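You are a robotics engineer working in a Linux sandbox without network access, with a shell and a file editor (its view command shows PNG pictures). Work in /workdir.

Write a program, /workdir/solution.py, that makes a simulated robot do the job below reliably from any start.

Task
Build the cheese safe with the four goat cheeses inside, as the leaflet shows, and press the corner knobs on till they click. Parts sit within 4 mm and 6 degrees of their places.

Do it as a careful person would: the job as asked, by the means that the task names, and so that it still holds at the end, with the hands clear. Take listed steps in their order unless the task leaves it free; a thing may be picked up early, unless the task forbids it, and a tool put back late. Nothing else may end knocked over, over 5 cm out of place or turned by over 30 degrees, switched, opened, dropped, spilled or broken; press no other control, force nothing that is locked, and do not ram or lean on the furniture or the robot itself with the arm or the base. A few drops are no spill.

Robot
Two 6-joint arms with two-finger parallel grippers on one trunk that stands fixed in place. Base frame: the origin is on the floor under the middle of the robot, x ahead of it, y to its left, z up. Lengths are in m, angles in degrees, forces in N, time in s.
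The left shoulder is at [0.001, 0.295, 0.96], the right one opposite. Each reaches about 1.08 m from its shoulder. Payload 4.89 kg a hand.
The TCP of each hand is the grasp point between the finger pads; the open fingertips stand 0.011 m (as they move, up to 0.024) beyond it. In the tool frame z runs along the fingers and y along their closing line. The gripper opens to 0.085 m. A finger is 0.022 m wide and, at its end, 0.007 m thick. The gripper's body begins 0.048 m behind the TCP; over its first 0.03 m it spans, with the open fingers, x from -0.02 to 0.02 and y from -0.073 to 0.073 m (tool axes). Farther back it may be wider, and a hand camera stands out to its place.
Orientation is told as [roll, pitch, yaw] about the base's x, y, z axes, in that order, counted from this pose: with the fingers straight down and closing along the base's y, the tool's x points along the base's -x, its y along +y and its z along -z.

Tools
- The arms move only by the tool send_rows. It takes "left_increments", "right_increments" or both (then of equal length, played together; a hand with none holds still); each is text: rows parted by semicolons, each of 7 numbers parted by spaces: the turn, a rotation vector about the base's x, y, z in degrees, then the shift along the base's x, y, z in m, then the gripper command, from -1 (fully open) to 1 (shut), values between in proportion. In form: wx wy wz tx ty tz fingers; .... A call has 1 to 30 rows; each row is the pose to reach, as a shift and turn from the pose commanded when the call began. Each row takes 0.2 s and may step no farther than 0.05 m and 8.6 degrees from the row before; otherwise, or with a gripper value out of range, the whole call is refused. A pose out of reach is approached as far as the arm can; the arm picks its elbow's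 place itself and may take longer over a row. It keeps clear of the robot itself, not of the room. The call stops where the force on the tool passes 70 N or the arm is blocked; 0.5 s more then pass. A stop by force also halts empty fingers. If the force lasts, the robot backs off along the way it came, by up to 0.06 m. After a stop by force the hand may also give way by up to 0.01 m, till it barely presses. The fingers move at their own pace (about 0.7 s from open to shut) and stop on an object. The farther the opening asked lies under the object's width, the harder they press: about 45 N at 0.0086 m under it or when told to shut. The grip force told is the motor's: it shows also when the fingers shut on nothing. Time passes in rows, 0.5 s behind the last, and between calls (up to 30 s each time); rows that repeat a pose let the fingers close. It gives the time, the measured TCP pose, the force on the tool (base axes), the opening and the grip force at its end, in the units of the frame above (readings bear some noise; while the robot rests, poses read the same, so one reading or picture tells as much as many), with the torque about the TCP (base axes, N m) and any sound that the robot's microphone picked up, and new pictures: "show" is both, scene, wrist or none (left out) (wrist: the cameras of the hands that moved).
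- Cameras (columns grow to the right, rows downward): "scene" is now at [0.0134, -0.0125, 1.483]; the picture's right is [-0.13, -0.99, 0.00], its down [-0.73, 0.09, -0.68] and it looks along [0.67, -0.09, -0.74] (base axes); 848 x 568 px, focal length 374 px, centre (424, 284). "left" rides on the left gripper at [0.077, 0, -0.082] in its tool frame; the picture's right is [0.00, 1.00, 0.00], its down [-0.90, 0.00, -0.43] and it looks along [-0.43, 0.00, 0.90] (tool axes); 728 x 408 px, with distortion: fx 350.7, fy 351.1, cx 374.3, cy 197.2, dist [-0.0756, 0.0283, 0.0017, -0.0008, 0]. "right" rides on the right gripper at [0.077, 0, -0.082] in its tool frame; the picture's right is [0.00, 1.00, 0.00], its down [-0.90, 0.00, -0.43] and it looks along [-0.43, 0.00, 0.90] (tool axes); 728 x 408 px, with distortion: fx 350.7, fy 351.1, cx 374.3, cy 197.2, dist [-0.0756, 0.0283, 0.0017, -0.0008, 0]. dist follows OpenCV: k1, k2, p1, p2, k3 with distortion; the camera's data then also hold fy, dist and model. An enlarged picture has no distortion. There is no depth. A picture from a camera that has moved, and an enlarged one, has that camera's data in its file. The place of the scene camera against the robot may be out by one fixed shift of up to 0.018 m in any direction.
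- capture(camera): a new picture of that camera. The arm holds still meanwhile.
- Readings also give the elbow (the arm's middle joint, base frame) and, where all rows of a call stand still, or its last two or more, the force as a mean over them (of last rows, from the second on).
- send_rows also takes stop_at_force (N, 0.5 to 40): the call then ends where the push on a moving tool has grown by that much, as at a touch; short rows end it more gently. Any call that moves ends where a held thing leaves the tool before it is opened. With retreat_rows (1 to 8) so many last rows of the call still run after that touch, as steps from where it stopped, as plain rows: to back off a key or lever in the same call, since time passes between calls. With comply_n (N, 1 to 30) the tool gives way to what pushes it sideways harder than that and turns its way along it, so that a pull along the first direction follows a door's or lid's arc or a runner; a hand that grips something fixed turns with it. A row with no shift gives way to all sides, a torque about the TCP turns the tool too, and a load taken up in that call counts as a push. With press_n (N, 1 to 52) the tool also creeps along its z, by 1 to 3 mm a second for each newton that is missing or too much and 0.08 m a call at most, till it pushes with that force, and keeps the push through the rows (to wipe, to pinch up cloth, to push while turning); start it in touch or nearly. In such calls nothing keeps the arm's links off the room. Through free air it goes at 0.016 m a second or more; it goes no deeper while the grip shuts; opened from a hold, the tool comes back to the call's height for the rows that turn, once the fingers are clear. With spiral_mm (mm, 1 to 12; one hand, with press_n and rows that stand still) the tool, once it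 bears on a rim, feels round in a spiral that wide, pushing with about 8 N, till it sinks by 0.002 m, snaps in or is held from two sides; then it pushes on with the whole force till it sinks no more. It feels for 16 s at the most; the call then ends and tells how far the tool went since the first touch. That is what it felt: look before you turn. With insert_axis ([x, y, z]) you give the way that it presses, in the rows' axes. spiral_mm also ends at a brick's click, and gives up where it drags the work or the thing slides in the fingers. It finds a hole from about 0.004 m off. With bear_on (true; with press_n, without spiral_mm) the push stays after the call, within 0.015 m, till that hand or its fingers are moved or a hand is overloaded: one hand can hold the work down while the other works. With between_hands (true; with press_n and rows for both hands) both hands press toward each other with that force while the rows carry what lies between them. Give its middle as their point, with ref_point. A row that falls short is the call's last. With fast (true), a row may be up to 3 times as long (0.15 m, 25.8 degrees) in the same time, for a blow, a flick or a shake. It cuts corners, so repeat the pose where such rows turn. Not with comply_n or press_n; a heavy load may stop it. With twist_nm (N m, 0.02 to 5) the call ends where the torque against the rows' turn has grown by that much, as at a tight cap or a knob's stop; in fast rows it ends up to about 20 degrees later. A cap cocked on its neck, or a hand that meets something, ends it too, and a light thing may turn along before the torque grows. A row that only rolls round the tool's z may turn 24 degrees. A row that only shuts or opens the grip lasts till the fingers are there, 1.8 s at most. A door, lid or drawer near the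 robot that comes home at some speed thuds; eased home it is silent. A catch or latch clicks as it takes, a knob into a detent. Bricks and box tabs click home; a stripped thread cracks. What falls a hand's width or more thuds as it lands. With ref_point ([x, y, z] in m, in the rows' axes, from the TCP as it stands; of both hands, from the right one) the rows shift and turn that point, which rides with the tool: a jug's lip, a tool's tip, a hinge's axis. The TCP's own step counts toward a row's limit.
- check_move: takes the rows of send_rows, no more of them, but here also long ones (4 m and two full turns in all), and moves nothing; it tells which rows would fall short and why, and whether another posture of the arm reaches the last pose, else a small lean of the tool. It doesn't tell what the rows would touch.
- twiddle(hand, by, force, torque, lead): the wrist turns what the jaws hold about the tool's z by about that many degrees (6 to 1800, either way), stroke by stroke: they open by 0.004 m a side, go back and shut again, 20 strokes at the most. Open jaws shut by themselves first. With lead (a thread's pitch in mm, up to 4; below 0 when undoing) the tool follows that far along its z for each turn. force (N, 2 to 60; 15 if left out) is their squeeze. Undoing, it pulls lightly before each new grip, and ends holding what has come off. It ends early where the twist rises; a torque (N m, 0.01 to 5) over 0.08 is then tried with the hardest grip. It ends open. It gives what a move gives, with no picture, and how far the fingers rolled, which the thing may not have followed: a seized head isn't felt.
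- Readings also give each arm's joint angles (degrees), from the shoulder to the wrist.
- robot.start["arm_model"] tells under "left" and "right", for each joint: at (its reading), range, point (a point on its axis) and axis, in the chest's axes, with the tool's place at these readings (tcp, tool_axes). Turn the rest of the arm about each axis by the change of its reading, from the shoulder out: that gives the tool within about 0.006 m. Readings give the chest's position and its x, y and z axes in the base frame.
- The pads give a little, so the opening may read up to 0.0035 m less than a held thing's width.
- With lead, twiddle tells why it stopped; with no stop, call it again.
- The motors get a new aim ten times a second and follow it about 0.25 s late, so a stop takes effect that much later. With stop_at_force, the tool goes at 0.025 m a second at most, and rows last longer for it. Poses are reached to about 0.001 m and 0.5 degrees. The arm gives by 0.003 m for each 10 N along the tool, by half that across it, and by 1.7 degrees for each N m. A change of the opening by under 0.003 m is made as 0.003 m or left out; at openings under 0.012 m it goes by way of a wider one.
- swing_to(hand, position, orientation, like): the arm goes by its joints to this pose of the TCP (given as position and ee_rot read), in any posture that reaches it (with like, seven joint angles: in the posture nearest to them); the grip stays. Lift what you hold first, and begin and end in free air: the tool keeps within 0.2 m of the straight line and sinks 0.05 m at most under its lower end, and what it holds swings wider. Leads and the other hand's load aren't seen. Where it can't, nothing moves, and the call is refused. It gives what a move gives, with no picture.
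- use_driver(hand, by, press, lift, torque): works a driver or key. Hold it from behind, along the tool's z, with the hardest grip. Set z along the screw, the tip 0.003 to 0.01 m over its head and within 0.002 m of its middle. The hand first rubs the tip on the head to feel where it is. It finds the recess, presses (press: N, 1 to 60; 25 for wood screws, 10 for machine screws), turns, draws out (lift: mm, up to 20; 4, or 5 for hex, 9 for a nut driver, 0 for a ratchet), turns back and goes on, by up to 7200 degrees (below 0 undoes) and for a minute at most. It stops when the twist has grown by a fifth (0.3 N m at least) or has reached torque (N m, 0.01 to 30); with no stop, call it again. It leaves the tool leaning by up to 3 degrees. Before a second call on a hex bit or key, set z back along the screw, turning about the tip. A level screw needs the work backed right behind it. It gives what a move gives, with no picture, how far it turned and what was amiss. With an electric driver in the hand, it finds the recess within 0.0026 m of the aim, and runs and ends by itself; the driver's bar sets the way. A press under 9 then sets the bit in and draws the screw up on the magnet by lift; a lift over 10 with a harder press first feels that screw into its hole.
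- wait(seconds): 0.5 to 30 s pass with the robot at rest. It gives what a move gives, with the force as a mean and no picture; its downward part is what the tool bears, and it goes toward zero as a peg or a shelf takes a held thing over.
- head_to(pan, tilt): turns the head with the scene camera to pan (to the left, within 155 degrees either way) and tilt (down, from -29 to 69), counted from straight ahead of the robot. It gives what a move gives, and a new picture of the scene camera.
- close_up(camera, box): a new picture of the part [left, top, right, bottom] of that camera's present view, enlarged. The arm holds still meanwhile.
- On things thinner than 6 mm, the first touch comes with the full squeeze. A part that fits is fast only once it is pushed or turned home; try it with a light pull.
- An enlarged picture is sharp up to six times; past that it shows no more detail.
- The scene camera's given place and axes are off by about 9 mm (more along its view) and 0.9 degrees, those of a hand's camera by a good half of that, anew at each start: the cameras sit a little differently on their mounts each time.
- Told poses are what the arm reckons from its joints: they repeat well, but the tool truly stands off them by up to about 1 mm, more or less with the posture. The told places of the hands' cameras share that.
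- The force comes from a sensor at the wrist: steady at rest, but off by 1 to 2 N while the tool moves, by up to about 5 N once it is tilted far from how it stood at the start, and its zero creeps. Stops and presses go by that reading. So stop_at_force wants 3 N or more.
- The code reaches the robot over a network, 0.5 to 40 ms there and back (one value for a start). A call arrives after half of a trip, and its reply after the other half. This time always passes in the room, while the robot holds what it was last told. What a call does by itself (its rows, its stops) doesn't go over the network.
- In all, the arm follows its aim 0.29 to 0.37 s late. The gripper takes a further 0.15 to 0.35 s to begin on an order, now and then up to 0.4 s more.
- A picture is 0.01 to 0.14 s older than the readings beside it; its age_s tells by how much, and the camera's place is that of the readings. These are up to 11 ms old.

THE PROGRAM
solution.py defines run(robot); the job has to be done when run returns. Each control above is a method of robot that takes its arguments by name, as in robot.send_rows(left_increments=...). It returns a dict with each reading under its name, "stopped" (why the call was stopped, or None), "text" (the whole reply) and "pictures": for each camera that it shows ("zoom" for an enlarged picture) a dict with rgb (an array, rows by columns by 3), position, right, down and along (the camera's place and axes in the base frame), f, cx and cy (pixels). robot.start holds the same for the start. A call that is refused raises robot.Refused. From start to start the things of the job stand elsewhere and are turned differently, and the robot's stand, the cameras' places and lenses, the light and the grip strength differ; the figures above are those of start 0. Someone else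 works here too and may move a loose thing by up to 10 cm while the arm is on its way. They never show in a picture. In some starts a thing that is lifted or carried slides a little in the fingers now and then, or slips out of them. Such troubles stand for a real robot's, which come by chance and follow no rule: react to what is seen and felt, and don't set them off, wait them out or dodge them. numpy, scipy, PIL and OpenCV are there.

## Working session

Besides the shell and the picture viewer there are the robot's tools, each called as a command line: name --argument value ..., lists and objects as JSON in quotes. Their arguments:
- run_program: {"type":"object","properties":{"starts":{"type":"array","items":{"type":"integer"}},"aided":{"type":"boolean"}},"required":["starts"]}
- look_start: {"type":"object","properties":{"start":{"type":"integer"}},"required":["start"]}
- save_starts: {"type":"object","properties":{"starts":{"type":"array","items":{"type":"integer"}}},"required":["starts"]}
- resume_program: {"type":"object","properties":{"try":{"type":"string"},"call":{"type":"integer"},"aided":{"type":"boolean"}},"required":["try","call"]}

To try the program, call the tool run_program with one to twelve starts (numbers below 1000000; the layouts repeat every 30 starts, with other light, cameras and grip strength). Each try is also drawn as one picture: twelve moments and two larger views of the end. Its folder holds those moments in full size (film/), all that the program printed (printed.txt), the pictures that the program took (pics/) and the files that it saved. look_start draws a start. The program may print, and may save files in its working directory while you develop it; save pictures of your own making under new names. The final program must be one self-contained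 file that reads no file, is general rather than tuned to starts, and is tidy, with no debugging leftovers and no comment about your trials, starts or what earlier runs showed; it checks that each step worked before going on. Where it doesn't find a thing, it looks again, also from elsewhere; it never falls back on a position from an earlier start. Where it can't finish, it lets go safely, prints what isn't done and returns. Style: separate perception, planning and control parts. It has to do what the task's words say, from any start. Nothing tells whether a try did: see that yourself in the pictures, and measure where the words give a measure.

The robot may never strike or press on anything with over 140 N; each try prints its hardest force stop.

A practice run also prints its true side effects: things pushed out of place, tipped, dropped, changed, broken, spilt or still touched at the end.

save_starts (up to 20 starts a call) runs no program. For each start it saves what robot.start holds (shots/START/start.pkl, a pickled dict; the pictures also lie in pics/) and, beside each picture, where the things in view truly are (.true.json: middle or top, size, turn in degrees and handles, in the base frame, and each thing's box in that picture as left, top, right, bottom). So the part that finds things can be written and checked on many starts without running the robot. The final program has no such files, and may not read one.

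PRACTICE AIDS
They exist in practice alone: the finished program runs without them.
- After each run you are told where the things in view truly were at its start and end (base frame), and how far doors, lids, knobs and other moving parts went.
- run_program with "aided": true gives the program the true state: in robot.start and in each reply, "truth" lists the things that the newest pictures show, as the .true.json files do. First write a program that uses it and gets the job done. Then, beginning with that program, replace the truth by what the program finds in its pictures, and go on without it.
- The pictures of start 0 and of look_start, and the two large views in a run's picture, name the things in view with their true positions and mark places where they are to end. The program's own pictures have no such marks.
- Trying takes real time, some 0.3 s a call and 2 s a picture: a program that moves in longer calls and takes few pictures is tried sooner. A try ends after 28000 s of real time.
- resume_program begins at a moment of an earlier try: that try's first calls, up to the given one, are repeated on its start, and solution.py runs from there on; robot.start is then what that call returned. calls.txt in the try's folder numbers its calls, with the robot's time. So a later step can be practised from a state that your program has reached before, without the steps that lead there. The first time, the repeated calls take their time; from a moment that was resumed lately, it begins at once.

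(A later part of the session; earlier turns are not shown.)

```bash
cd /workdir; cat src/40_plan.py src/50_arm.py
```

```text
# ======================================================================================
# Planning
# ======================================================================================

ROW_SHIFT, ROW_TURN = 0.045, 8.2
HOVER = 0.012


def raised(pose, height):
    return shift(height * Z) @ pose


def backed_off(tool, length):
    return tool @ shift(-length * Z)


def stand_off(kind):
    """How far behind its grasp the hand stops to look at a part."""
    return kind.height - kind.hold.height + kind.hold.depth + 0.035


def entry_height(kind):
    """How far above its place a part is brought through the open air."""
    return HOVER + (PIN_TOP - FLOOR_TOP if kind in (PANEL, FRONT) else kind.travel)


def leaning(spin, lean):
    """The tool turned about the upright, with its fingers leaning away from the camera's side."""
    return turn(spin * Z) @ turn(-lean * Y) @ DOWN


@functools.lru_cache(maxsize=None)
def grips(kind):
    """The tool's poses in the part's frame, by spin and lean, and the leans."""
    hold = kind.hold
    leans = np.arange(hold.leans[0], hold.leans[1] + 1, 5)
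    drops = hold.depth * np.cos(np.radians(leans)) + FINGER_HALF_WIDTH * np.abs(np.sin(np.radians(leans)))
    heights = np.maximum(hold.height, hold.lowest + drops)
    return np.array([[backed_off(raised(leaning(spin, lean), height), fingertip(hold.width) - hold.depth)
                      for lean, height in zip(leans, heights)]
                     for spin in np.arange(0, 360, hold.step)]), leans


class Kinematics:
    """The arm's joints for poses of the tool, in the posture that it starts in."""

    LINK_RADIUS = 0.05

    def __init__(self, start, side):
        model = start["arm_model"][side]
        points = np.array(model["point"]) + start["chest position"]
        sideways = np.array(model["axis"][1])
        tcp = np.array(model["tcp"]) + start["chest position"]
        forward = np.array(model["axis"][6])
        self.shoulder = np.array([*points[0, :2], points[1, 2]])
        self.offset = (points[5] - self.shoulder) @ sideways
        self.span = sum(np.linalg.norm(np.cross(points[b] - points[a], sideways)) for a, b in ((1, 3), (3, 4)))
        self.tool = (tcp - points[5]) @ forward
        self.wrist = np.linalg.norm(tcp - self.tool * forward - points[5])
        self.roll_limit = model["range"][6][1] - 5

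    def solve(self, tools):
        """For each pose: the reach to spare, the tool's spin with its turns counted, and points in the arm."""
        axes = tools[..., :3, :3]
        centre = tools[..., :3, 3] - self.tool * axes[..., 2]
        x, y, _ = np.moveaxis(centre - self.shoulder, -1, 0)
        heading = np.arctan2(y, x) - np.arcsin(np.clip(self.offset / np.hypot(x, y), -1, 1))
        sideways = np.stack([-np.sin(heading), np.cos(heading), 0 * heading], axis=-1)
        ahead = unit(np.cross(axes[..., 2], sideways))
        bend = centre - self.wrist * ahead
        forearm = bend - self.offset * sideways
        roll = np.degrees(np.arctan2((axes[..., 1] * ahead).sum(-1), -(axes[..., 0] * ahead).sum(-1)))
        spare = self.span - np.linalg.norm(forearm - self.shoulder, axis=-1)
        joints = [centre + 0.07 * axes[..., 2], centre, bend, forearm, (2 * forearm + self.shoulder) / 3]
        links = [a + share * (b - a) for a, b in zip(joints, joints[1:]) for share in (0, 0.33, 0.67)]
        return (np.where(np.abs(roll) < self.roll_limit, spare, -1), np.degrees(heading) - roll,
                np.stack(links, axis=-2))

    def coordinates(self, tool):
        """Position, lean (a level rotation vector) and spin; straight lines in these suit the wrist."""
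        upward = -tool[:3, 2]
        lean = unit(np.cross(Z, upward)) * angle_between(Z, upward)
        spin = yaw_of(turn(-lean) @ tool @ DOWN)
        spin += 360 * np.round((self.solve(tool)[1] - spin) / 360)
        return np.array([*tool[:3, 3], *lean[:2], spin])

    @staticmethod
    def poses(coordinates):
        rotations = (Rotation.from_rotvec(coordinates[:, 3:] * (1, 1, 0), degrees=True)
                     * Rotation.from_rotvec(coordinates[:, 3:] * Z, degrees=True)).as_matrix()
        return np.array([frame(rotation, place) for rotation, place in zip(rotations, coordinates[:, :3])]) @ DOWN


class Obstacles:
    """Bodies to keep clear of, with their faces in the base frame."""

    def __init__(self, bodies):
        self.solids = []
        for shape, pose in bodies:
            for solid in shape.solids:
                normals = solid.planes[:, :3] @ pose[:3, :3].T
                corners = apply(pose, solid.corners)
                self.solids.append((normals, solid.planes[:, 3] - normals @ pose[:3, 3],
                                    corners.min(axis=0), corners.max(axis=0)))

    def gaps(self, points, far):
        """How far each point is from the nearest body, up to far."""
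        flat = points.reshape(-1, 3)
        gaps = np.full(len(flat), far)
        columns = flat.T.copy()
        for normals, offsets, low, high in self.solids:
            near = np.flatnonzero(columns[2] < high[2] + far)
            for axis in (0, 1):
                values = columns[axis, near]
                near = near[(values > low[axis] - far) & (values < high[axis] + far)]
            gaps[near] = np.minimum(gaps[near], (flat[near] @ normals.T + offsets).max(axis=1))
        return gaps.reshape(points.shape[:-1])


@dataclass
class Job:
    """One part to be put into one slot."""

    part: Part
    slot: int
    grip: np.ndarray  # the tool in the part's frame
    seat: np.ndarray  # the part in the floor's frame

    @property
    def kind(self):
        return self.part.kind

    def hover(self, floor):
        """The tool's pose from which the camera sees both the part and its place."""
        above = raised(floor @ self.seat @ self.grip, entry_height(self.kind))
        return shift(-self.kind.aside * unit(above[:3, 0] * (X + Y))) @ above


class Planner:
    """Chooses grasps, viewpoints and routes that the arm reaches without touching anything."""

    SPARE_REACH = 0.006
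    IMPOSSIBLE = 1e4

    def __init__(self, kinematics, world):
        self.kinematics = kinematics
        self.world = world

    def obstacles(self, without=None, extra=()):
        return Obstacles([self.world.surroundings, *self.world.bodies(without), *extra])

    def lift(self, part):
        """How far a part has to be raised to get clear of the safe, its stand or the board."""
        kind, place = part.kind, apply(inverse(self.world.floor), part.pose[:3, 3])
        if np.abs(place[:2]).max() < FLOOR.half_width:
            return max(0, kind.slots[0][2, 3] + entry_height(kind) - place[2] - 0.003)
        return max(0, HOVER + (kind.stand.corners[:, 2].max() if kind.stand else 0) - place[2])

    def clearance(self, tools, skin, obstacles, far=0.025):
        """The least gap of the skin (points in the tool's frame) and the arm; -1 where out of reach."""
        spare, _, links = self.kinematics.solve(tools)
        reached = spare > self.SPARE_REACH
        points = skin @ tools[reached, :3, :3].swapaxes(-1, -2) + tools[reached, None, :3, 3]
        radius = self.kinematics.LINK_RADIUS
        gaps = np.full(spare.shape, -1.0)
        gaps[reached] = np.minimum(obstacles.gaps(points, far).min(axis=-1),
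                                   obstacles.gaps(links[reached], far + radius).min(axis=-1) - radius)
        return gaps

    def grip_costs(self, kind, pose, rise, obstacles):
        """How bad each grip is for a part that stands at the pose and is lifted or lowered by rise."""
        tools = pose @ grips(kind)[0]
        stages = [tools, *(backed_off(tools, length) for length in (0.008, 0.025, stand_off(kind))),
                  raised(tools, rise)]
        spare = np.min([self.kinematics.solve(stage)[0] for stage in stages], axis=0)
        costs = np.where(spare > self.SPARE_REACH, 1500 * np.maximum(0.03 - spare, 0), self.IMPOSSIBLE)
        for index, stage in enumerate(stages[:-1]):
            possible = costs < self.IMPOSSIBLE
            gaps = self.clearance(stage[possible], hand(kind.hold.opening).skin, obstacles, 0.008)
            costs[possible] += np.where(gaps > 0.002, 2000 * (0.008 - gaps) * (index > 0), self.IMPOSSIBLE)
        return costs, self.kinematics.solve(tools)[1]

    def jobs(self, kind, here):
        """Ways to put a loose part of this kind into a free slot, the best first.

        Parts are shared out so that the last slot can still be filled when the others are.
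        """
        world, (tools, leans) = self.world, grips(kind)
        parts, slots = world.loose_parts(kind), world.free_slots(kind)
        picks = [self.grip_costs(kind, part.pose, self.lift(part), self.obstacles()) for part in parts]
        places = [self.grip_costs(kind, world.floor @ kind.slots[slot], entry_height(kind), self.obstacles(
            extra=[(kind.body, world.floor @ kind.slots[other]) for other in slots])) for slot in slots]
        turns = np.arange(0, 360, kind.symmetry or kind.hold.step)
        spin_now = self.kinematics.solve(here)[1]
        totals = np.empty((len(parts), len(slots), len(turns), *tools.shape[:2]))
        for i, j, k in np.ndindex(totals.shape[:3]):
            pick_cost, pick_spin = picks[i]
            place_cost, place_spin = (np.roll(values, -round(turns[k] / kind.hold.step), axis=0)
                                      for values in places[j])
            totals[i, j, k] = (pick_cost + place_cost + np.abs(leans) + 0.3 * np.abs(place_spin - pick_spin)
                               + 0.05 * np.abs(pick_spin - spin_now))
        shared = np.full(totals.shape[:2], 500.0)
        shared[linear_sum_assignment(np.minimum(totals.min(axis=(2, 3, 4)), self.IMPOSSIBLE))] = 0
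        totals += shared[:, :, None, None, None]
        for flat in np.argsort(totals, axis=None)[:60]:
            i, j, k, spin, lean = np.unravel_index(flat, totals.shape)
            if totals.flat[flat] < self.IMPOSSIBLE:
                note("job", kind.name, slots[j], turns[k], spin * kind.hold.step, leans[lean], totals.flat[flat])
                yield Job(parts[i], slots[j], tools[spin, lean], kind.slots[slots[j]] @ turn(turns[k] * Z))

    def choose(self, kind, here):
        """The best job whose part can also be carried to its slot, or None."""
        for job in self.jobs(kind, here):
            lifted = raised(job.part.pose @ job.grip, self.lift(job.part))
            if self.carry_route(job, lifted, job.hover(self.world.floor)):
                return job
        return None

    def carry_route(self, job, start, goal):
        skin = np.vstack([hand(job.kind.hold.width).skin, apply(inverse(job.grip), job.kind.body.skin)])
        obstacles = self.obstacles(job.part, [(job.kind.stand, stand.pose) for stand in self.world.stands
                                              if stand.kind is job.kind])
        return self.route(start, goal, skin, obstacles)

    def viewpoint(self, target, heading, lean, obstacles):
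        """A pose high over the target with the camera on it, at about that heading and lean; or None."""
        swings, tilts, heights = np.array(list(itertools.product(
            np.arange(-180, 180, 15), np.arange(-20, 41, 10), (0.3, 0.27, 0.24)))).T
        tools = np.array([leaning(heading + swing, tilt) for swing, tilt in zip(swings, tilts)])
        cameras, sights = tools[:, :3, :3] @ CAMERA_PLACE, tools[:, :3, :3] @ turn(-17 * Y)[:3, 2]
        tools[:, :3, 3] = target - cameras + sights * ((heights + cameras[:, 2]) / sights[:, 2])[:, None]
        gaps = self.clearance(tools, hand(FULL_OPENING).skin, obstacles)
        usable = (gaps > 0.02) & (self.kinematics.solve(tools)[0] > 0.015)
        costs = 0.3 * np.abs(swings) + np.abs(tilts - lean) - 300 * heights + self.IMPOSSIBLE * ~usable
        return tools[np.argmin(costs)] if usable.any() else None

    def detours(self, start, goal):
        """Lines of corners from start to goal: straight, over the top, and round about."""
        yield np.array([start, goal])
        upward = np.eye(6)[2]
        for top in max(start[2], goal[2]) + np.arange(0, 0.25, 0.02):
            above = [end + (top - end[2]) * upward for end in (start, goal)]
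            yield np.array([start, *above, goal])
            yield np.array([start, above[0], goal + min(0.03, top - goal[2]) * upward, goal])
            yield np.array([start, start + min(0.03, top - start[2]) * upward, above[1], goal])
        generator = np.random.default_rng(0)
        for _ in range(400):
            rises = generator.uniform(0, 0.16, 2) * generator.integers(0, 2, 2)
            vias = start + np.sort(generator.uniform(-0.3, 1.3, 2)).clip(0, 1)[:, None] * (goal - start)
            vias[:, :2] += generator.normal(0, 0.06, 2) + generator.normal(0, 0.03, (2, 2))
            vias[:, 2] += generator.uniform(0, 0.18)
            yield np.array([start, start + rises[0] * upward, *vias, goal + rises[1] * upward, goal])

    def route(self, start, goal, skin, obstacles):
        """The rows of a quick way from start to goal with room to spare, or None."""
        ends = self.kinematics.coordinates(start), self.kinematics.coordinates(goal)
        end_gaps = self.clearance(np.array([start, goal]), skin, obstacles)
        best, best_cost = None, np.inf
        for rows in sorted((to_rows(line) for line in self.detours(*ends)), key=len):
            if len(rows) > best_cost:
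                break
            steps = np.arange(0, len(rows) - 0.99, 0.25)
            samples = np.column_stack([np.interp(steps, np.arange(len(rows)), column) for column in rows.T])
            tools = self.kinematics.poses(samples)
            if self.kinematics.solve(tools[1:])[0].min() < self.SPARE_REACH:
                continue
            gaps = self.clearance(tools, skin, obstacles)
            unavoidable = np.minimum(*(gap + 0.25 * np.linalg.norm(samples[:, :3] - end[:3], axis=1)
                                       for gap, end in zip(end_gaps, ends)))
            room = np.min(gaps[gaps < unavoidable - 0.001], initial=0.025)
            cost = len(rows) + 800 * (0.025 - room)
            if room > 0.005 and cost < best_cost:
                best, best_cost = rows, cost
                note("route", len(rows), round(room, 3))
        return None if best is None else list(self.kinematics.poses(best[1:]))


def to_rows(line):
    """Cuts a line of corners into rows; the arm waits a row at each sharp corner so as not to cut it."""
    rows, previous = [line[0]], np.zeros(3)
    for start, end in zip(line, line[1:]):
        step = end - start
        size = max(np.linalg.norm(step[:3]) / ROW_SHIFT, np.linalg.norm(step[3:]) / ROW_TURN)
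        if size < 0.01:
            continue
        if previous.any() and angle_between(previous, step[:3]) > 35:
            rows.append(start)
        rows += list(np.linspace(start, end, int(np.ceil(size)) + 1)[1:])
        previous = step[:3]
    return np.array(rows + [line[-1]] * (len(rows) == 1))




# ======================================================================================
# Control
# ======================================================================================

class Mishap(Exception):
    """A step went wrong; the text says how."""


def steps(start, goal, length=0.049):
    """The poses of a straight move, no farther apart than a row may be."""
    rotation, vector = difference(start, goal)
    count = int(np.ceil(max(np.linalg.norm(vector) / length, np.linalg.norm(rotation) / 8.5, 0.5)))
    return [displaced(start, rotation * share, vector * share) for share in np.arange(1, count + 1) / count]


def nearest_on(line, pose):
    """The pose on a line of poses that is nearest to this one."""
    options = []
    for start, end in zip(line, line[1:]):
        rotation, vector = difference(start, end)
        share = np.clip((pose - start)[:3, 3] @ vector / max(vector @ vector, 1e-12), 0, 1)
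        options.append(displaced(start, share * rotation, share * vector))
    return min(options, key=lambda option: distance(option, pose))


class Arm:
    """One arm with its gripper and its camera."""

    CALL_ROWS = 30

    def __init__(self, robot, side):
        self.robot = robot
        self.side = side
        self.readings = robot.start
        self.aim = self.pose  # the commanded pose, which rows count from
        self.opening = FULL_OPENING
        self.mount = np.eye(4)
        self.clicks = 0

    def reading(self, name):
        return self.readings[f"{self.side}_{name}"]

    @property
    def pose(self):
        rotation = Rotation.from_euler("xyz", self.reading("ee_rot"), degrees=True)
        return frame(rotation.as_matrix(), self.reading("position")) @ DOWN

    @property
    def width(self):
        return self.reading("gripper_width")

    def holds(self, kind, force=1.0):
        return abs(self.width - kind.hold.width) < 0.003 and self.reading("gripper_force") > force

    def play(self, *poses, **options):
        """Moves through the poses, and tells whether that went without a stop."""
        rows = [row for a, b in zip([self.aim, *poses], poses) for row in steps(a, b)]
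        fingers_command = 1 - 2 * self.opening / FULL_OPENING
        start = self.aim
        for first in range(0, len(rows), self.CALL_ROWS):
            batch = rows[first:first + self.CALL_ROWS]
            text = ";".join(" ".join(f"{value:.5f}" for value in np.r_[(*difference(start, row), fingers_command)])
                            for row in batch)
            self.readings = self.robot.send_rows(**{f"{self.side}_increments": text}, **options)
            self.clicks += "click" in self.readings["text"].lower()
            if self.readings["stopped"]:
                self._reckon_aim(nearest_on([start, *batch], self.pose))
                return False
            start = batch[-1]
        self._reckon_aim(start)
        return True

    def _reckon_aim(self, expected):
        """The joints stick a little, so small misses are taken over only in part."""
        rotation, vector = difference(expected, self.pose)
        share = 0.25 if np.linalg.norm(vector) < 0.003 and np.linalg.norm(rotation) < 1.5 else 1
        self.aim = displaced(expected, share * rotation, share * vector)

    def move(self, *poses):
        """Moves through the poses, in what should be free air."""
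        for way in (poses, poses[-1:]):
            if not self.play(*way):
                raise Mishap(f"the arm was {self.readings['stopped']}")
            if distance(self.pose, poses[-1]) < 0.003:
                return
        raise Mishap("the arm fell short of its aim")

    def push_down(self, goal, force):
        """Goes over the goal and down to it and beyond, until something bears that force."""
        self.play(raised(goal, self.aim[2, 3] - goal[2, 3]), raised(goal, -0.004 - 0.0005 * force),
                  stop_at_force=force)
        return self.pose[2, 3] - goal[2, 3]

    def set_opening(self, opening):
        self.opening = opening
        self.play(self.aim)

    def look(self):
        picture = self.robot.capture(camera=self.side)["pictures"][self.side]
        return View(picture, self.mount, [(fingers(round(self.width, 3)), self.pose)])
```

```bash
cd /workdir; cat src/60_build.py; cat dev/build.py dev/harness.py dev/patch_survey.py
```

```text
class Builder:
    """Carries out the leaflet's steps, and checks each."""

    PARKED = shift((0.45, 0.35, 1.1)) @ DOWN
    # Places along the board, with the camera's heading and lean, from which it is overlooked.
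    STATIONS = ((0.03, 30, 10), (0.28, 60, 10), (0.12, 135, 0), (-0.15, 165, 0), (-0.31, 105, 0))
    MORE_STATIONS = ((-0.3, 45, 10), (-0.1, 20, 10), (0.2, 10, 10), (0.4, 45, 20), (0, 90, 0))
    SEARCH_ORDER = (ROOF, RACK, CHEESE, FRONT, PANEL, POST, KNOB)
    # For each new look at a part that hasn't gone in: where around its place it is tried.
    PROBES = (((0, 0),), ((0, 0), (1.5, 0), (-1.5, 0), (0, 1.5), (0, -1.5)),
              ((0, 0), (1.7, 1.7), (-1.7, -1.7), (1.7, -1.7), (-1.7, 1.7), (3, 0), (-3, 0), (0, 3), (0, -3)),
              ((0, 0),))
    PATIENCE = 8  # mishaps with one kind of part

    def __init__(self, robot):
        self.robot = robot
        self.arm = Arm(robot, "right")
        self.kinematics = Kinematics(robot.start, "right")
        self.world = self.planner = None
        self.job = None  # the job whose part is between the fingers

    def build(self):
        Arm(self.robot, "left").move(self.PARKED)
        self.survey()
        for kind in LEAFLET_STEPS:
            self.fill(kind)
        self.review(KNOB)
        self.fill(KNOB)

    def unfinished(self):
        """The parts that aren't in their places, in words."""
        counts = [(kind, len(self.world.free_slots(kind) if self.world else kind.slots)) for kind in LEAFLET_STEPS]
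        return ", ".join(f"{count} x {kind.name}" for kind, count in counts if count)

    def fill(self, kind):
        """Puts in all the parts of one kind."""
        mishaps = 0
        while self.world.free_slots(kind):
            note("checkpoint", self)
            try:
                self.pick(kind)
                self.place(self.job)
            except Mishap as mishap:
                mishaps += 1
                self.let_go()
                if mishaps > self.PATIENCE:
                    raise
                print(f"Trying again: {mishap}.")
                note("mishap", str(mishap))
                self.review(kind)

    # ---- Looking ----

    def find_work(self):
        """The board, roughly, from the head's camera."""
        for direction in (None, (0, 45), (-30, 45), (30, 45)):
            reply = (self.robot.capture(camera="scene") if direction is None
                     else self.robot.head_to(pan=direction[0], tilt=direction[1]))
            view = View(reply["pictures"]["scene"])
            floor = find_floor(view)
            if floor is not None:
                return find_board([view], floor)
        raise Mishap("the safe's floor wasn't found")

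    def travel(self, goal, opening, obstacles):
        route = self.planner.route(self.arm.aim, goal, hand(max(opening, self.arm.opening)).skin, obstacles)
        if route is None:
            raise Mishap("there is no free way for the hand")
        self.arm.opening = opening
        self.arm.move(*route)

    def overlook(self, along, heading, lean):
        """A view of the board at this place along it, from above whatever is missing and may stand there."""
        board, obstacles = self.world.board, self.planner.obstacles(extra=self.world.unknown())
        goal = self.planner.viewpoint(apply(board.pose, along * X), yaw_of(board.pose) + heading, lean, obstacles)
        if goal is None:
            raise Mishap("the board can't be overlooked")
        self.travel(goal, FULL_OPENING, obstacles)
        return self.arm.look()

    def calibrate(self, views):
        """Measures the safe's floor, and by it the true place of the hand's camera."""
        for view in views:
            floor = find_floor(view)
            if floor is not None:
                self.arm.mount, fit = fit_mount(FLOOR.shape, floor, views)
                note("mount", self.arm.mount, fit)
                if fit.convincing:
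                    return levelled(fit.pose)
        raise Mishap("the safe's floor couldn't be measured from near by")

    def survey(self):
        """Finds the board, the safe's floor and all the parts."""
        self.world = world = World(self.find_work())
        self.planner = Planner(self.kinematics, world)
        views = [self.overlook(*station) for station in self.STATIONS]
        world.set_board(find_board(views, self.calibrate(views)))
        for station in (*self.MORE_STATIONS, None):
            for kind in self.SEARCH_ORDER:
                if kind in (ROOF, POST):
                    world.align(views)
                world.search(kind, views)
            if world.read_label(views) and not world.unknown() or station is None:
                break
            views.append(self.overlook(*station))
        note("surveyed", world)

    def look_for(self, kind):
        """Finds the missing parts of a kind: from where the hand is, then from the nearest stations."""
        world = self.world
        along = apply(inverse(world.board.pose), self.arm.pose[:3, 3])[0]
        views = [self.arm.look()]
        for station in sorted(self.STATIONS + self.MORE_STATIONS, key=lambda station: abs(station[0] - along)):
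            world.align(views[-1:])
            world.search(kind, views[-3:], world.levels(kind))
            if not world.missing(kind) and (kind is not FRONT or world.read_label(views)):
                return
            views.append(self.overlook(*station))
        raise Mishap(f"a {kind.name} isn't to be found")

    def review(self, kind):
        """Looks from above at where the safe stands, and at which parts of this kind are in it."""
        for heading in (60, 120, 15):
            along = apply(inverse(self.world.board.pose), self.world.floor[:3, 3])[0]
            views = [self.overlook(along, heading, 0)]
            fit = self.world.measure_safe(views)
            if fit.convincing:
                self.world.take_stock(kind, fit.pose, views)
                return
        raise Mishap("the safe isn't to be found")

    # ---- Taking a part ----

    def pick(self, kind):
        """Closes the fingers on a loose part of this kind, and makes it the job in hand."""
        arm, world = self.arm, self.world
        for _ in range(8):
            if world.missing(kind):
                self.look_for(kind)
            job = self.planner.choose(kind, arm.aim)
            if job is None:
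                raise Mishap(f"no {kind.name} can be reached")
            expected = job.part.pose
            self.travel(backed_off(expected @ job.grip, stand_off(kind)), kind.hold.opening, self.planner.obstacles())
            fit = world.measure_loose(job.part, [arm.look()])
            note("loose", kind.name, fit, expected)
            if fit.convincing and distance(expected, fit.pose) < 0.006 and abs(yaw_of(inverse(expected) @ fit.pose)) < 8:
                if self.grasp(job):
                    self.job = job
                    return
                self.release(kind, backed_off(fit.pose @ job.grip, stand_off(kind)))
                fit = world.measure_loose(job.part, [arm.look()])
                note("loose", kind.name, fit, expected)
        raise Mishap(f"no {kind.name} could be taken")

    def grasp(self, job):
        """Goes down round the part and closes the fingers; tells whether they hold it."""
        arm, kind = self.arm, job.kind
        grasp = job.part.pose @ job.grip
        if not arm.play(backed_off(grasp, stand_off(kind) - 0.02), grasp, stop_at_force=4):
            return False
        for squeeze in kind.hold.squeezes:
            if arm.opening != kind.hold.opening:
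                arm.set_opening(kind.hold.opening)
            arm.set_opening(squeeze)
            if arm.holds(kind, force=2.5):
                rotation, vector = difference(np.eye(4), inverse(grasp) @ arm.pose)
                job.grip = job.grip @ displaced(np.eye(4), rotation * Y, vector * (X + Z))
                return True
        return False

    def release(self, kind, goal=None):
        """Opens the fingers and draws the hand back along them."""
        arm = self.arm
        arm.opening, self.job = kind.hold.opening, None
        arm.move(arm.aim, *steps(arm.aim, backed_off(arm.aim, stand_off(kind)) if goal is None else goal, 0.025))

    def let_go(self):
        """Frees the hand; a part that it still holds is set down where it came from."""
        arm, job = self.arm, self.job
        if job is None:
            return
        if not arm.holds(job.kind):
            self.job = None
            self.world.lose(job.part)
            arm.set_opening(job.kind.hold.opening)
            return
        back = job.part.pose @ job.grip
        try:
            self.carry(job, raised(back, self.planner.lift(job.part)))
            self.lower(job, back, self.planner.lift(job.part) - HOVER, self.PROBES[1])
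        except Mishap:
            arm.push_down(raised(arm.aim, back[2, 3] - arm.aim[2, 3]), 3)
            self.world.lose(job.part)
        self.release(job.kind)

    # ---- Putting it in ----

    def place(self, job):
        """Carries the part in hand to its slot, puts it in, and checks that it sits there."""
        arm, world, kind = self.arm, self.world, job.kind
        self.carry(job, job.hover(world.floor))
        for probes in self.PROBES:
            seated = self.line_up(job)
            if self.lower(job, seated, kind.travel, probes if kind.travel else probes[:1]) and self.seat(job, seated):
                break
            arm.move(*steps(arm.aim, raised(seated, entry_height(kind)), 0.01), job.hover(world.floor))
        else:
            raise Mishap(f"the {kind.name} doesn't go in")
        world.lose(job.part)
        world.built.append((kind, job.slot))
        self.release(kind)
        views = [arm.look()]
        fit = world.measure_safe(views)
        world.take_stock(kind, fit.pose if fit.convincing else world.floor, views)
        if (kind, job.slot) not in world.built:
            raise Mishap(f"the {kind.name} didn't stay in its place")

    def carry(self, job, goal):
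        """Lifts the part clear of what it stands in, and takes it to the goal."""
        arm = self.arm
        for _ in range(3):
            stands_at = arm.aim @ inverse(job.grip)
            lifted = raised(arm.aim, self.planner.lift(Part(job.kind, stands_at)))
            route = self.planner.carry_route(job, lifted, goal)
            if route is None:
                raise Mishap(f"there is no free way for the {job.kind.name}")
            if arm.play(*steps(arm.aim, lifted, 0.008), lifted, *route, goal):
                return
            self.check_grip(job, arm.look())
        raise Mishap(f"the arm was {arm.readings['stopped']}")

    def check_grip(self, job, view):
        """Makes sure that the part is still in the hand, and measures how it sits there."""
        if not self.arm.holds(job.kind):
            raise Mishap(f"the {job.kind.name} has slipped out of the fingers")
        tool = self.arm.pose
        fit = measure_held(job.kind, job.grip, tool, [view], self.world.bodies(job.part))
        note("held", job, fit, tool, self.world)
        if fit.convincing:
            job.grip = inverse(fit.pose) @ tool

    def line_up(self, job):
        """Holds the part over its place by what the camera shows of both. Returns the tool's pose at the seat."""
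        arm, world = self.arm, self.world
        for _ in range(4):
            view = arm.look()
            self.check_grip(job, view)
            safe = world.measure_safe([view], job.part, [(job.kind.body, arm.pose @ inverse(job.grip))])
            note("safe", safe, job, arm.pose)
            if not safe.convincing:
                raise Mishap("the safe isn't where it was")
            hover = job.hover(safe.pose)
            rotation, vector = difference(arm.pose, hover)
            if np.linalg.norm(vector) < 0.005 and np.linalg.norm(rotation) < 2:
                break
            self.carry(job, hover)
        return safe.pose @ job.seat @ job.grip

    def lower(self, job, seated, travel, probes):
        """Lowers the part at each probe (mm aside) in turn; tells whether it got past the rim of its place."""
        arm, kind = self.arm, job.kind
        if np.linalg.norm((arm.aim - seated)[:2, 3]) > 0.01:
            arm.move(raised(seated, arm.aim[2, 3] - seated[2, 3]))
        for probe in probes:
            gap = arm.push_down(shift(self.world.floor[:3, :2] @ probe / 1000) @ seated, kind.force)
            note("gap", kind.name, probe, gap)
            if not arm.holds(kind):
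                raise Mishap(f"the {kind.name} has slipped out of the fingers")
            if gap < max(travel - 0.004, 0.0025):
                return True
            arm.move(raised(arm.aim, 0.006))
        return False

    def seat(self, job, seated):
        """Presses the part home where it needs that, and tells whether it is there."""
        arm, kind = self.arm, job.kind
        gap, clicks = arm.pose[2, 3] - seated[2, 3], arm.clicks
        if kind is KNOB or kind.travel and gap > 0.001:
            gap = arm.push_down(raised(arm.aim, seated[2, 3] - arm.aim[2, 3]), kind.press)
            note("pressed", kind.name, gap, arm.clicks - clicks)
        return gap < 0.0025


def run(robot):
    builder = Builder(robot)
    try:
        builder.build()
    except Mishap as mishap:
        print(f"Stopped because {mishap}. Not in place: {builder.unfinished() or 'nothing that is known of'}.")
    else:
        print("The cheese safe is built.")
"""python dev/build.py final | dev [--resume TRY CALL] [--patch file]"""
import glob,sys,re,pickle,base64,zlib
src=''.join(open(f).read() for f in sorted(glob.glob('/workdir/src/*.py')))
a=sys.argv[1:]
if a[0]=='final':
    src=''.join(l for l in src.splitlines(True) if not re.match(r'\s*note\(',l))
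else:
    res=''
    if '--resume' in a:
        i=a.index('--resume'); f=open(f'/workdir/runs/{a[i+1]}/rec.pkl','rb'); st=None
        while True:
            try: e=pickle.load(f)
            except EOFError: break
            if e[0]=='checkpoint' and e[1]==int(a[i+2]): st=e[2]
        res=base64.b64encode(zlib.compress(pickle.dumps(st))).decode(); assert st
    src+=open('/workdir/dev/harness.py').read()+f'\n_RESUME={res!r}\n'
    if '--patch' in a: src+=open(a[a.index('--patch')+1]).read()
compile(src,'solution.py','exec'); open('/workdir/solution.py','w').write(src); print(len(src.splitlines()),'lines')


# ---- development harness ----
import pickle as _pk, time as _time, traceback as _tb, base64 as _b64, zlib as _zl
np.set_printoptions(precision=4,suppress=True,linewidth=250)
_KINDS={k.name:k for k in (FLOOR,*LEAFLET_STEPS)}
_NAMES={'rack':'drying rack','cheese':'goat cheese','post':'grooved post','gauze panel':'gauze panel','front panel':'front panel','roof':'safe roof','knob':'corner knob','floor':'cheese safe floor'}
class _S: n=0; log=None; truth=[]; verbose=False; notes=[]; t=0; quiet=False; cpu=0
def _log(*a,show=False):
    s=' '.join(str(x) for x in a)
    if _S.log: _S.log.write(s+'\n'); _S.log.flush()
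    if (show or _S.verbose) and not _S.quiet: print(s)
def _d(a,b):
    r,v=difference(a,b); R=a[:3,:3].T
    return '(%.1f %.1f %.1f mm; %.1f %.1f %.1f)'%(*(1000*R@v),*(R@r))
def _true(name,pose,kind=None):
    k=_KINDS[name]; c=apply(pose,k.height/2*Z)
    T=[t for t in _S.truth if t['name']==_NAMES[name]]
    if not T: return ''
    t=min(T,key=lambda t:np.linalg.norm(c-t['centre']))
    e=1000*pose[:3,:3].T@(c-t['centre'])
    return 'err(%.1f %.1f %.1f; yaw %.1f tilt %s)'%(*e,(yaw_of(pose)-t['yaw']+180)%360-180,t['tilt'])
def _state(b):
    w=b.world
    return dict(mount=b.arm.mount,opening=b.arm.opening,board=(w.board.pose,w.board.xs,w.board.ys),floor=w.floor,built=[(k.name,s) for k,s in w.built],
                loose=[(p.kind.name,p.pose) for p in w.loose],stands=[(p.kind.name,p.pose) for p in w.stands],kin=b.kinematics.__dict__)
def _restore(b,s):
    b.kinematics.__dict__.update(s['kin']); b.arm.mount=s['mount']; b.arm.opening=s['opening']
    w=b.world=World(Area(*s['board'])); w.floor=s['floor']; b.planner=Planner(b.kinematics,w)
    w.built=[(_KINDS[k],i) for k,i in s['built']]; w.loose=[Part(_KINDS[k],p) for k,p in s['loose']]; w.stands=[Part(_KINDS[k],p) for k,p in s['stands']]
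def note(tag,*a):
    _S.notes.append((_S.n,tag,*a))
    if tag=='checkpoint':
        if _S.rec: _pk.dump(('checkpoint',_S.n,_state(a[0])),_S.rec); _S.rec.flush()
        _log('== call',_S.n,'t %.0f cpu %.0f'%(_S.t,_time.process_time()),'built',len(a[0].world.built))
    elif tag=='mount': _log('mount',_d(np.eye(4),a[0]),'q %.2f'%a[1].quality,'floor',a[1].pose[:3,3],_true('floor',a[1].pose),show=True)
    elif tag=='surveyed':
        w=a[0]; _log('found',{k.name[:5]:len(w.loose_parts(k)) for k in LEAFLET_STEPS},show=True)
        for p in w.loose: _log('  ',p.kind.name,(inverse(w.floor)@p.pose)[:3,3],round(yaw_of(inverse(w.floor)@p.pose),1),_true(p.kind.name,p.pose))
    elif tag=='loose': _log(' loose',a[0],'q %.2f/%.0f'%(a[1].quality,a[1].length),_d(a[2],a[1].pose),_true(a[0],a[1].pose))
    elif tag=='placed': _log(' placed',a[0],a[3],'q %.2f/%.0f'%(a[1].quality,a[1].length),_d(a[2],a[1].pose),_true(a[0],a[2]))
    elif tag=='held':
        job,held,tool,w=a; name=job.kind.name
        _log(' held',name,'q %.2f/%.0f'%(held.quality,held.length),'vs grip',_d(tool@inverse(job.grip),held.pose),_true(name,held.pose))
    elif tag=='safe':
        safe,job,tool=a
        _log(' safe q %.2f/%.0f'%(safe.quality,safe.length),_true('floor',safe.pose),'part vs seat',_d(safe.pose@job.seat,tool@inverse(job.grip)))
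    elif tag=='route': pass
    else: _log(' ',tag,*[round(float(x),4) if isinstance(x,(float,np.floating)) else x for x in a],show=False)
_S.rec=None
class _Recorder:
    def __init__(s,robot):
        s._r=robot; s.start=robot.start; s.Refused=robot.Refused; s._save('start',{},robot.start)
    def _save(s,name,kw,r):
        if r.get('truth'): _S.truth=r['truth']
        _S.t=r.get('t',_S.t)
        if _S.rec:
            q=dict(r); q['pictures']={c:{**p,'rgb':cv2.imencode('.png',np.ascontiguousarray(p['rgb']),[cv2.IMWRITE_PNG_COMPRESSION,1])[1]} for c,p in (r.get('pictures') or {}).items()}
            _pk.dump((name,kw,q),_S.rec); _S.rec.flush()
        if 'right_position' in r and name!='start':
            ex=[l for l in r['text'].split('\n') if not l.startswith(('left_','right_','chest','head','t:','right joints','left joints','stopped'))]
            rows=kw.get('right_increments','').split(';')
            _log('   #%d %.1f %s n%d'%(_S.n,r['t'],name,len(rows)),{k:v for k,v in kw.items() if 'incr' not in k} or '',r['right_position'],r['right_ee_rot'],'F',r['right_ft_force'],'M',r['right_moment'],'w',r['right_gripper_width'],r['right_gripper_force'],(r['stopped'] or '')[:90],ex or '')
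        elif name!='start': _log('   #%d %s'%(_S.n,name))
    def __getattr__(s,name):
        def call(**kw):
            _S.n+=1
            r=getattr(s._r,name)(**kw); s._save(name,kw,r); return r
        return call
_run=run
def run(robot):
    _S.log=open('log.txt','w'); _S.rec=open('rec.pkl','wb')
    if _RESUME:
        state=_pk.loads(_zl.decompress(_b64.b64decode(_RESUME)))
        Builder.survey=lambda b:_restore(b,state); Builder.PARKED=Arm(robot,'left').pose
        robot.start.setdefault('arm_model',None); Kinematics.__init__=lambda *a:None
    try: _run(_Recorder(robot))
    except Exception: _log(_tb.format_exc(),show=True)
    _log('end: calls',_S.n,'t',_S.t,'cpu %.0f'%_time.process_time(),show=True)

def _grip_trials(b,name,width,targets,opening,top):
    arm=b.arm; t=[t for t in _S.truth if t['name']==name]
    if not t: return
    c=min((np.array(x['centre']) for x in t),key=lambda c:np.hypot(c[0],c[1]+.3))
    g=frame(leaning(90 if 'cheese' in name else -90,0)[:3,:3],(c[0],c[1],0.742+top))
    obs=b.planner.obstacles(extra=b.world.unknown())
    b.travel(frame(g[:3,:3],(c[0],c[1],1.0)),opening,obs)
    arm.move(raised(g,0.03)); arm.move(g)
    for mode,tg in targets:
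        _log('--',name,mode,tg)
        if mode=='pre': arm.set_opening(tg+0.005)
        if mode=='move':
            arm.opening=tg; arm.play(raised(arm.aim,0.0003))
            for _ in range(3): arm.readings=b.robot.wait(seconds=0.5)
        else:
            arm.set_opening(tg)
            for _ in range(2): arm.readings=b.robot.wait(seconds=0.5)
        arm.set_opening(opening)
    arm.move(frame(g[:3,:3],(c[0],c[1],1.0)))
def _build(b):
    Arm(b.robot,'left').move(b.PARKED)
    b.world=World(b.find_work()); b.planner=Planner(b.kinematics,b.world)
    for st in b.STATIONS+b.MORE_STATIONS[:4]: b.overlook(*st)
    if _GRIP:
        b.overlook(0,60,0)
        _grip_trials(b,'goat cheese',0.05,[('only',0.0484),('only',0.048),('move',0.048),('pre',0.048),('only',0.0474),('only',0.0465),('move',0.0465),('only',0.045),('only',0.0)],0.062,0.026)
        _grip_trials(b,'corner knob',0.02,[('only',0.0186),('only',0.018),('only',0.0174),('only',0.0165),('only',0.015)],0.034,0.025)
Builder.build=_build
_GRIP=False
```

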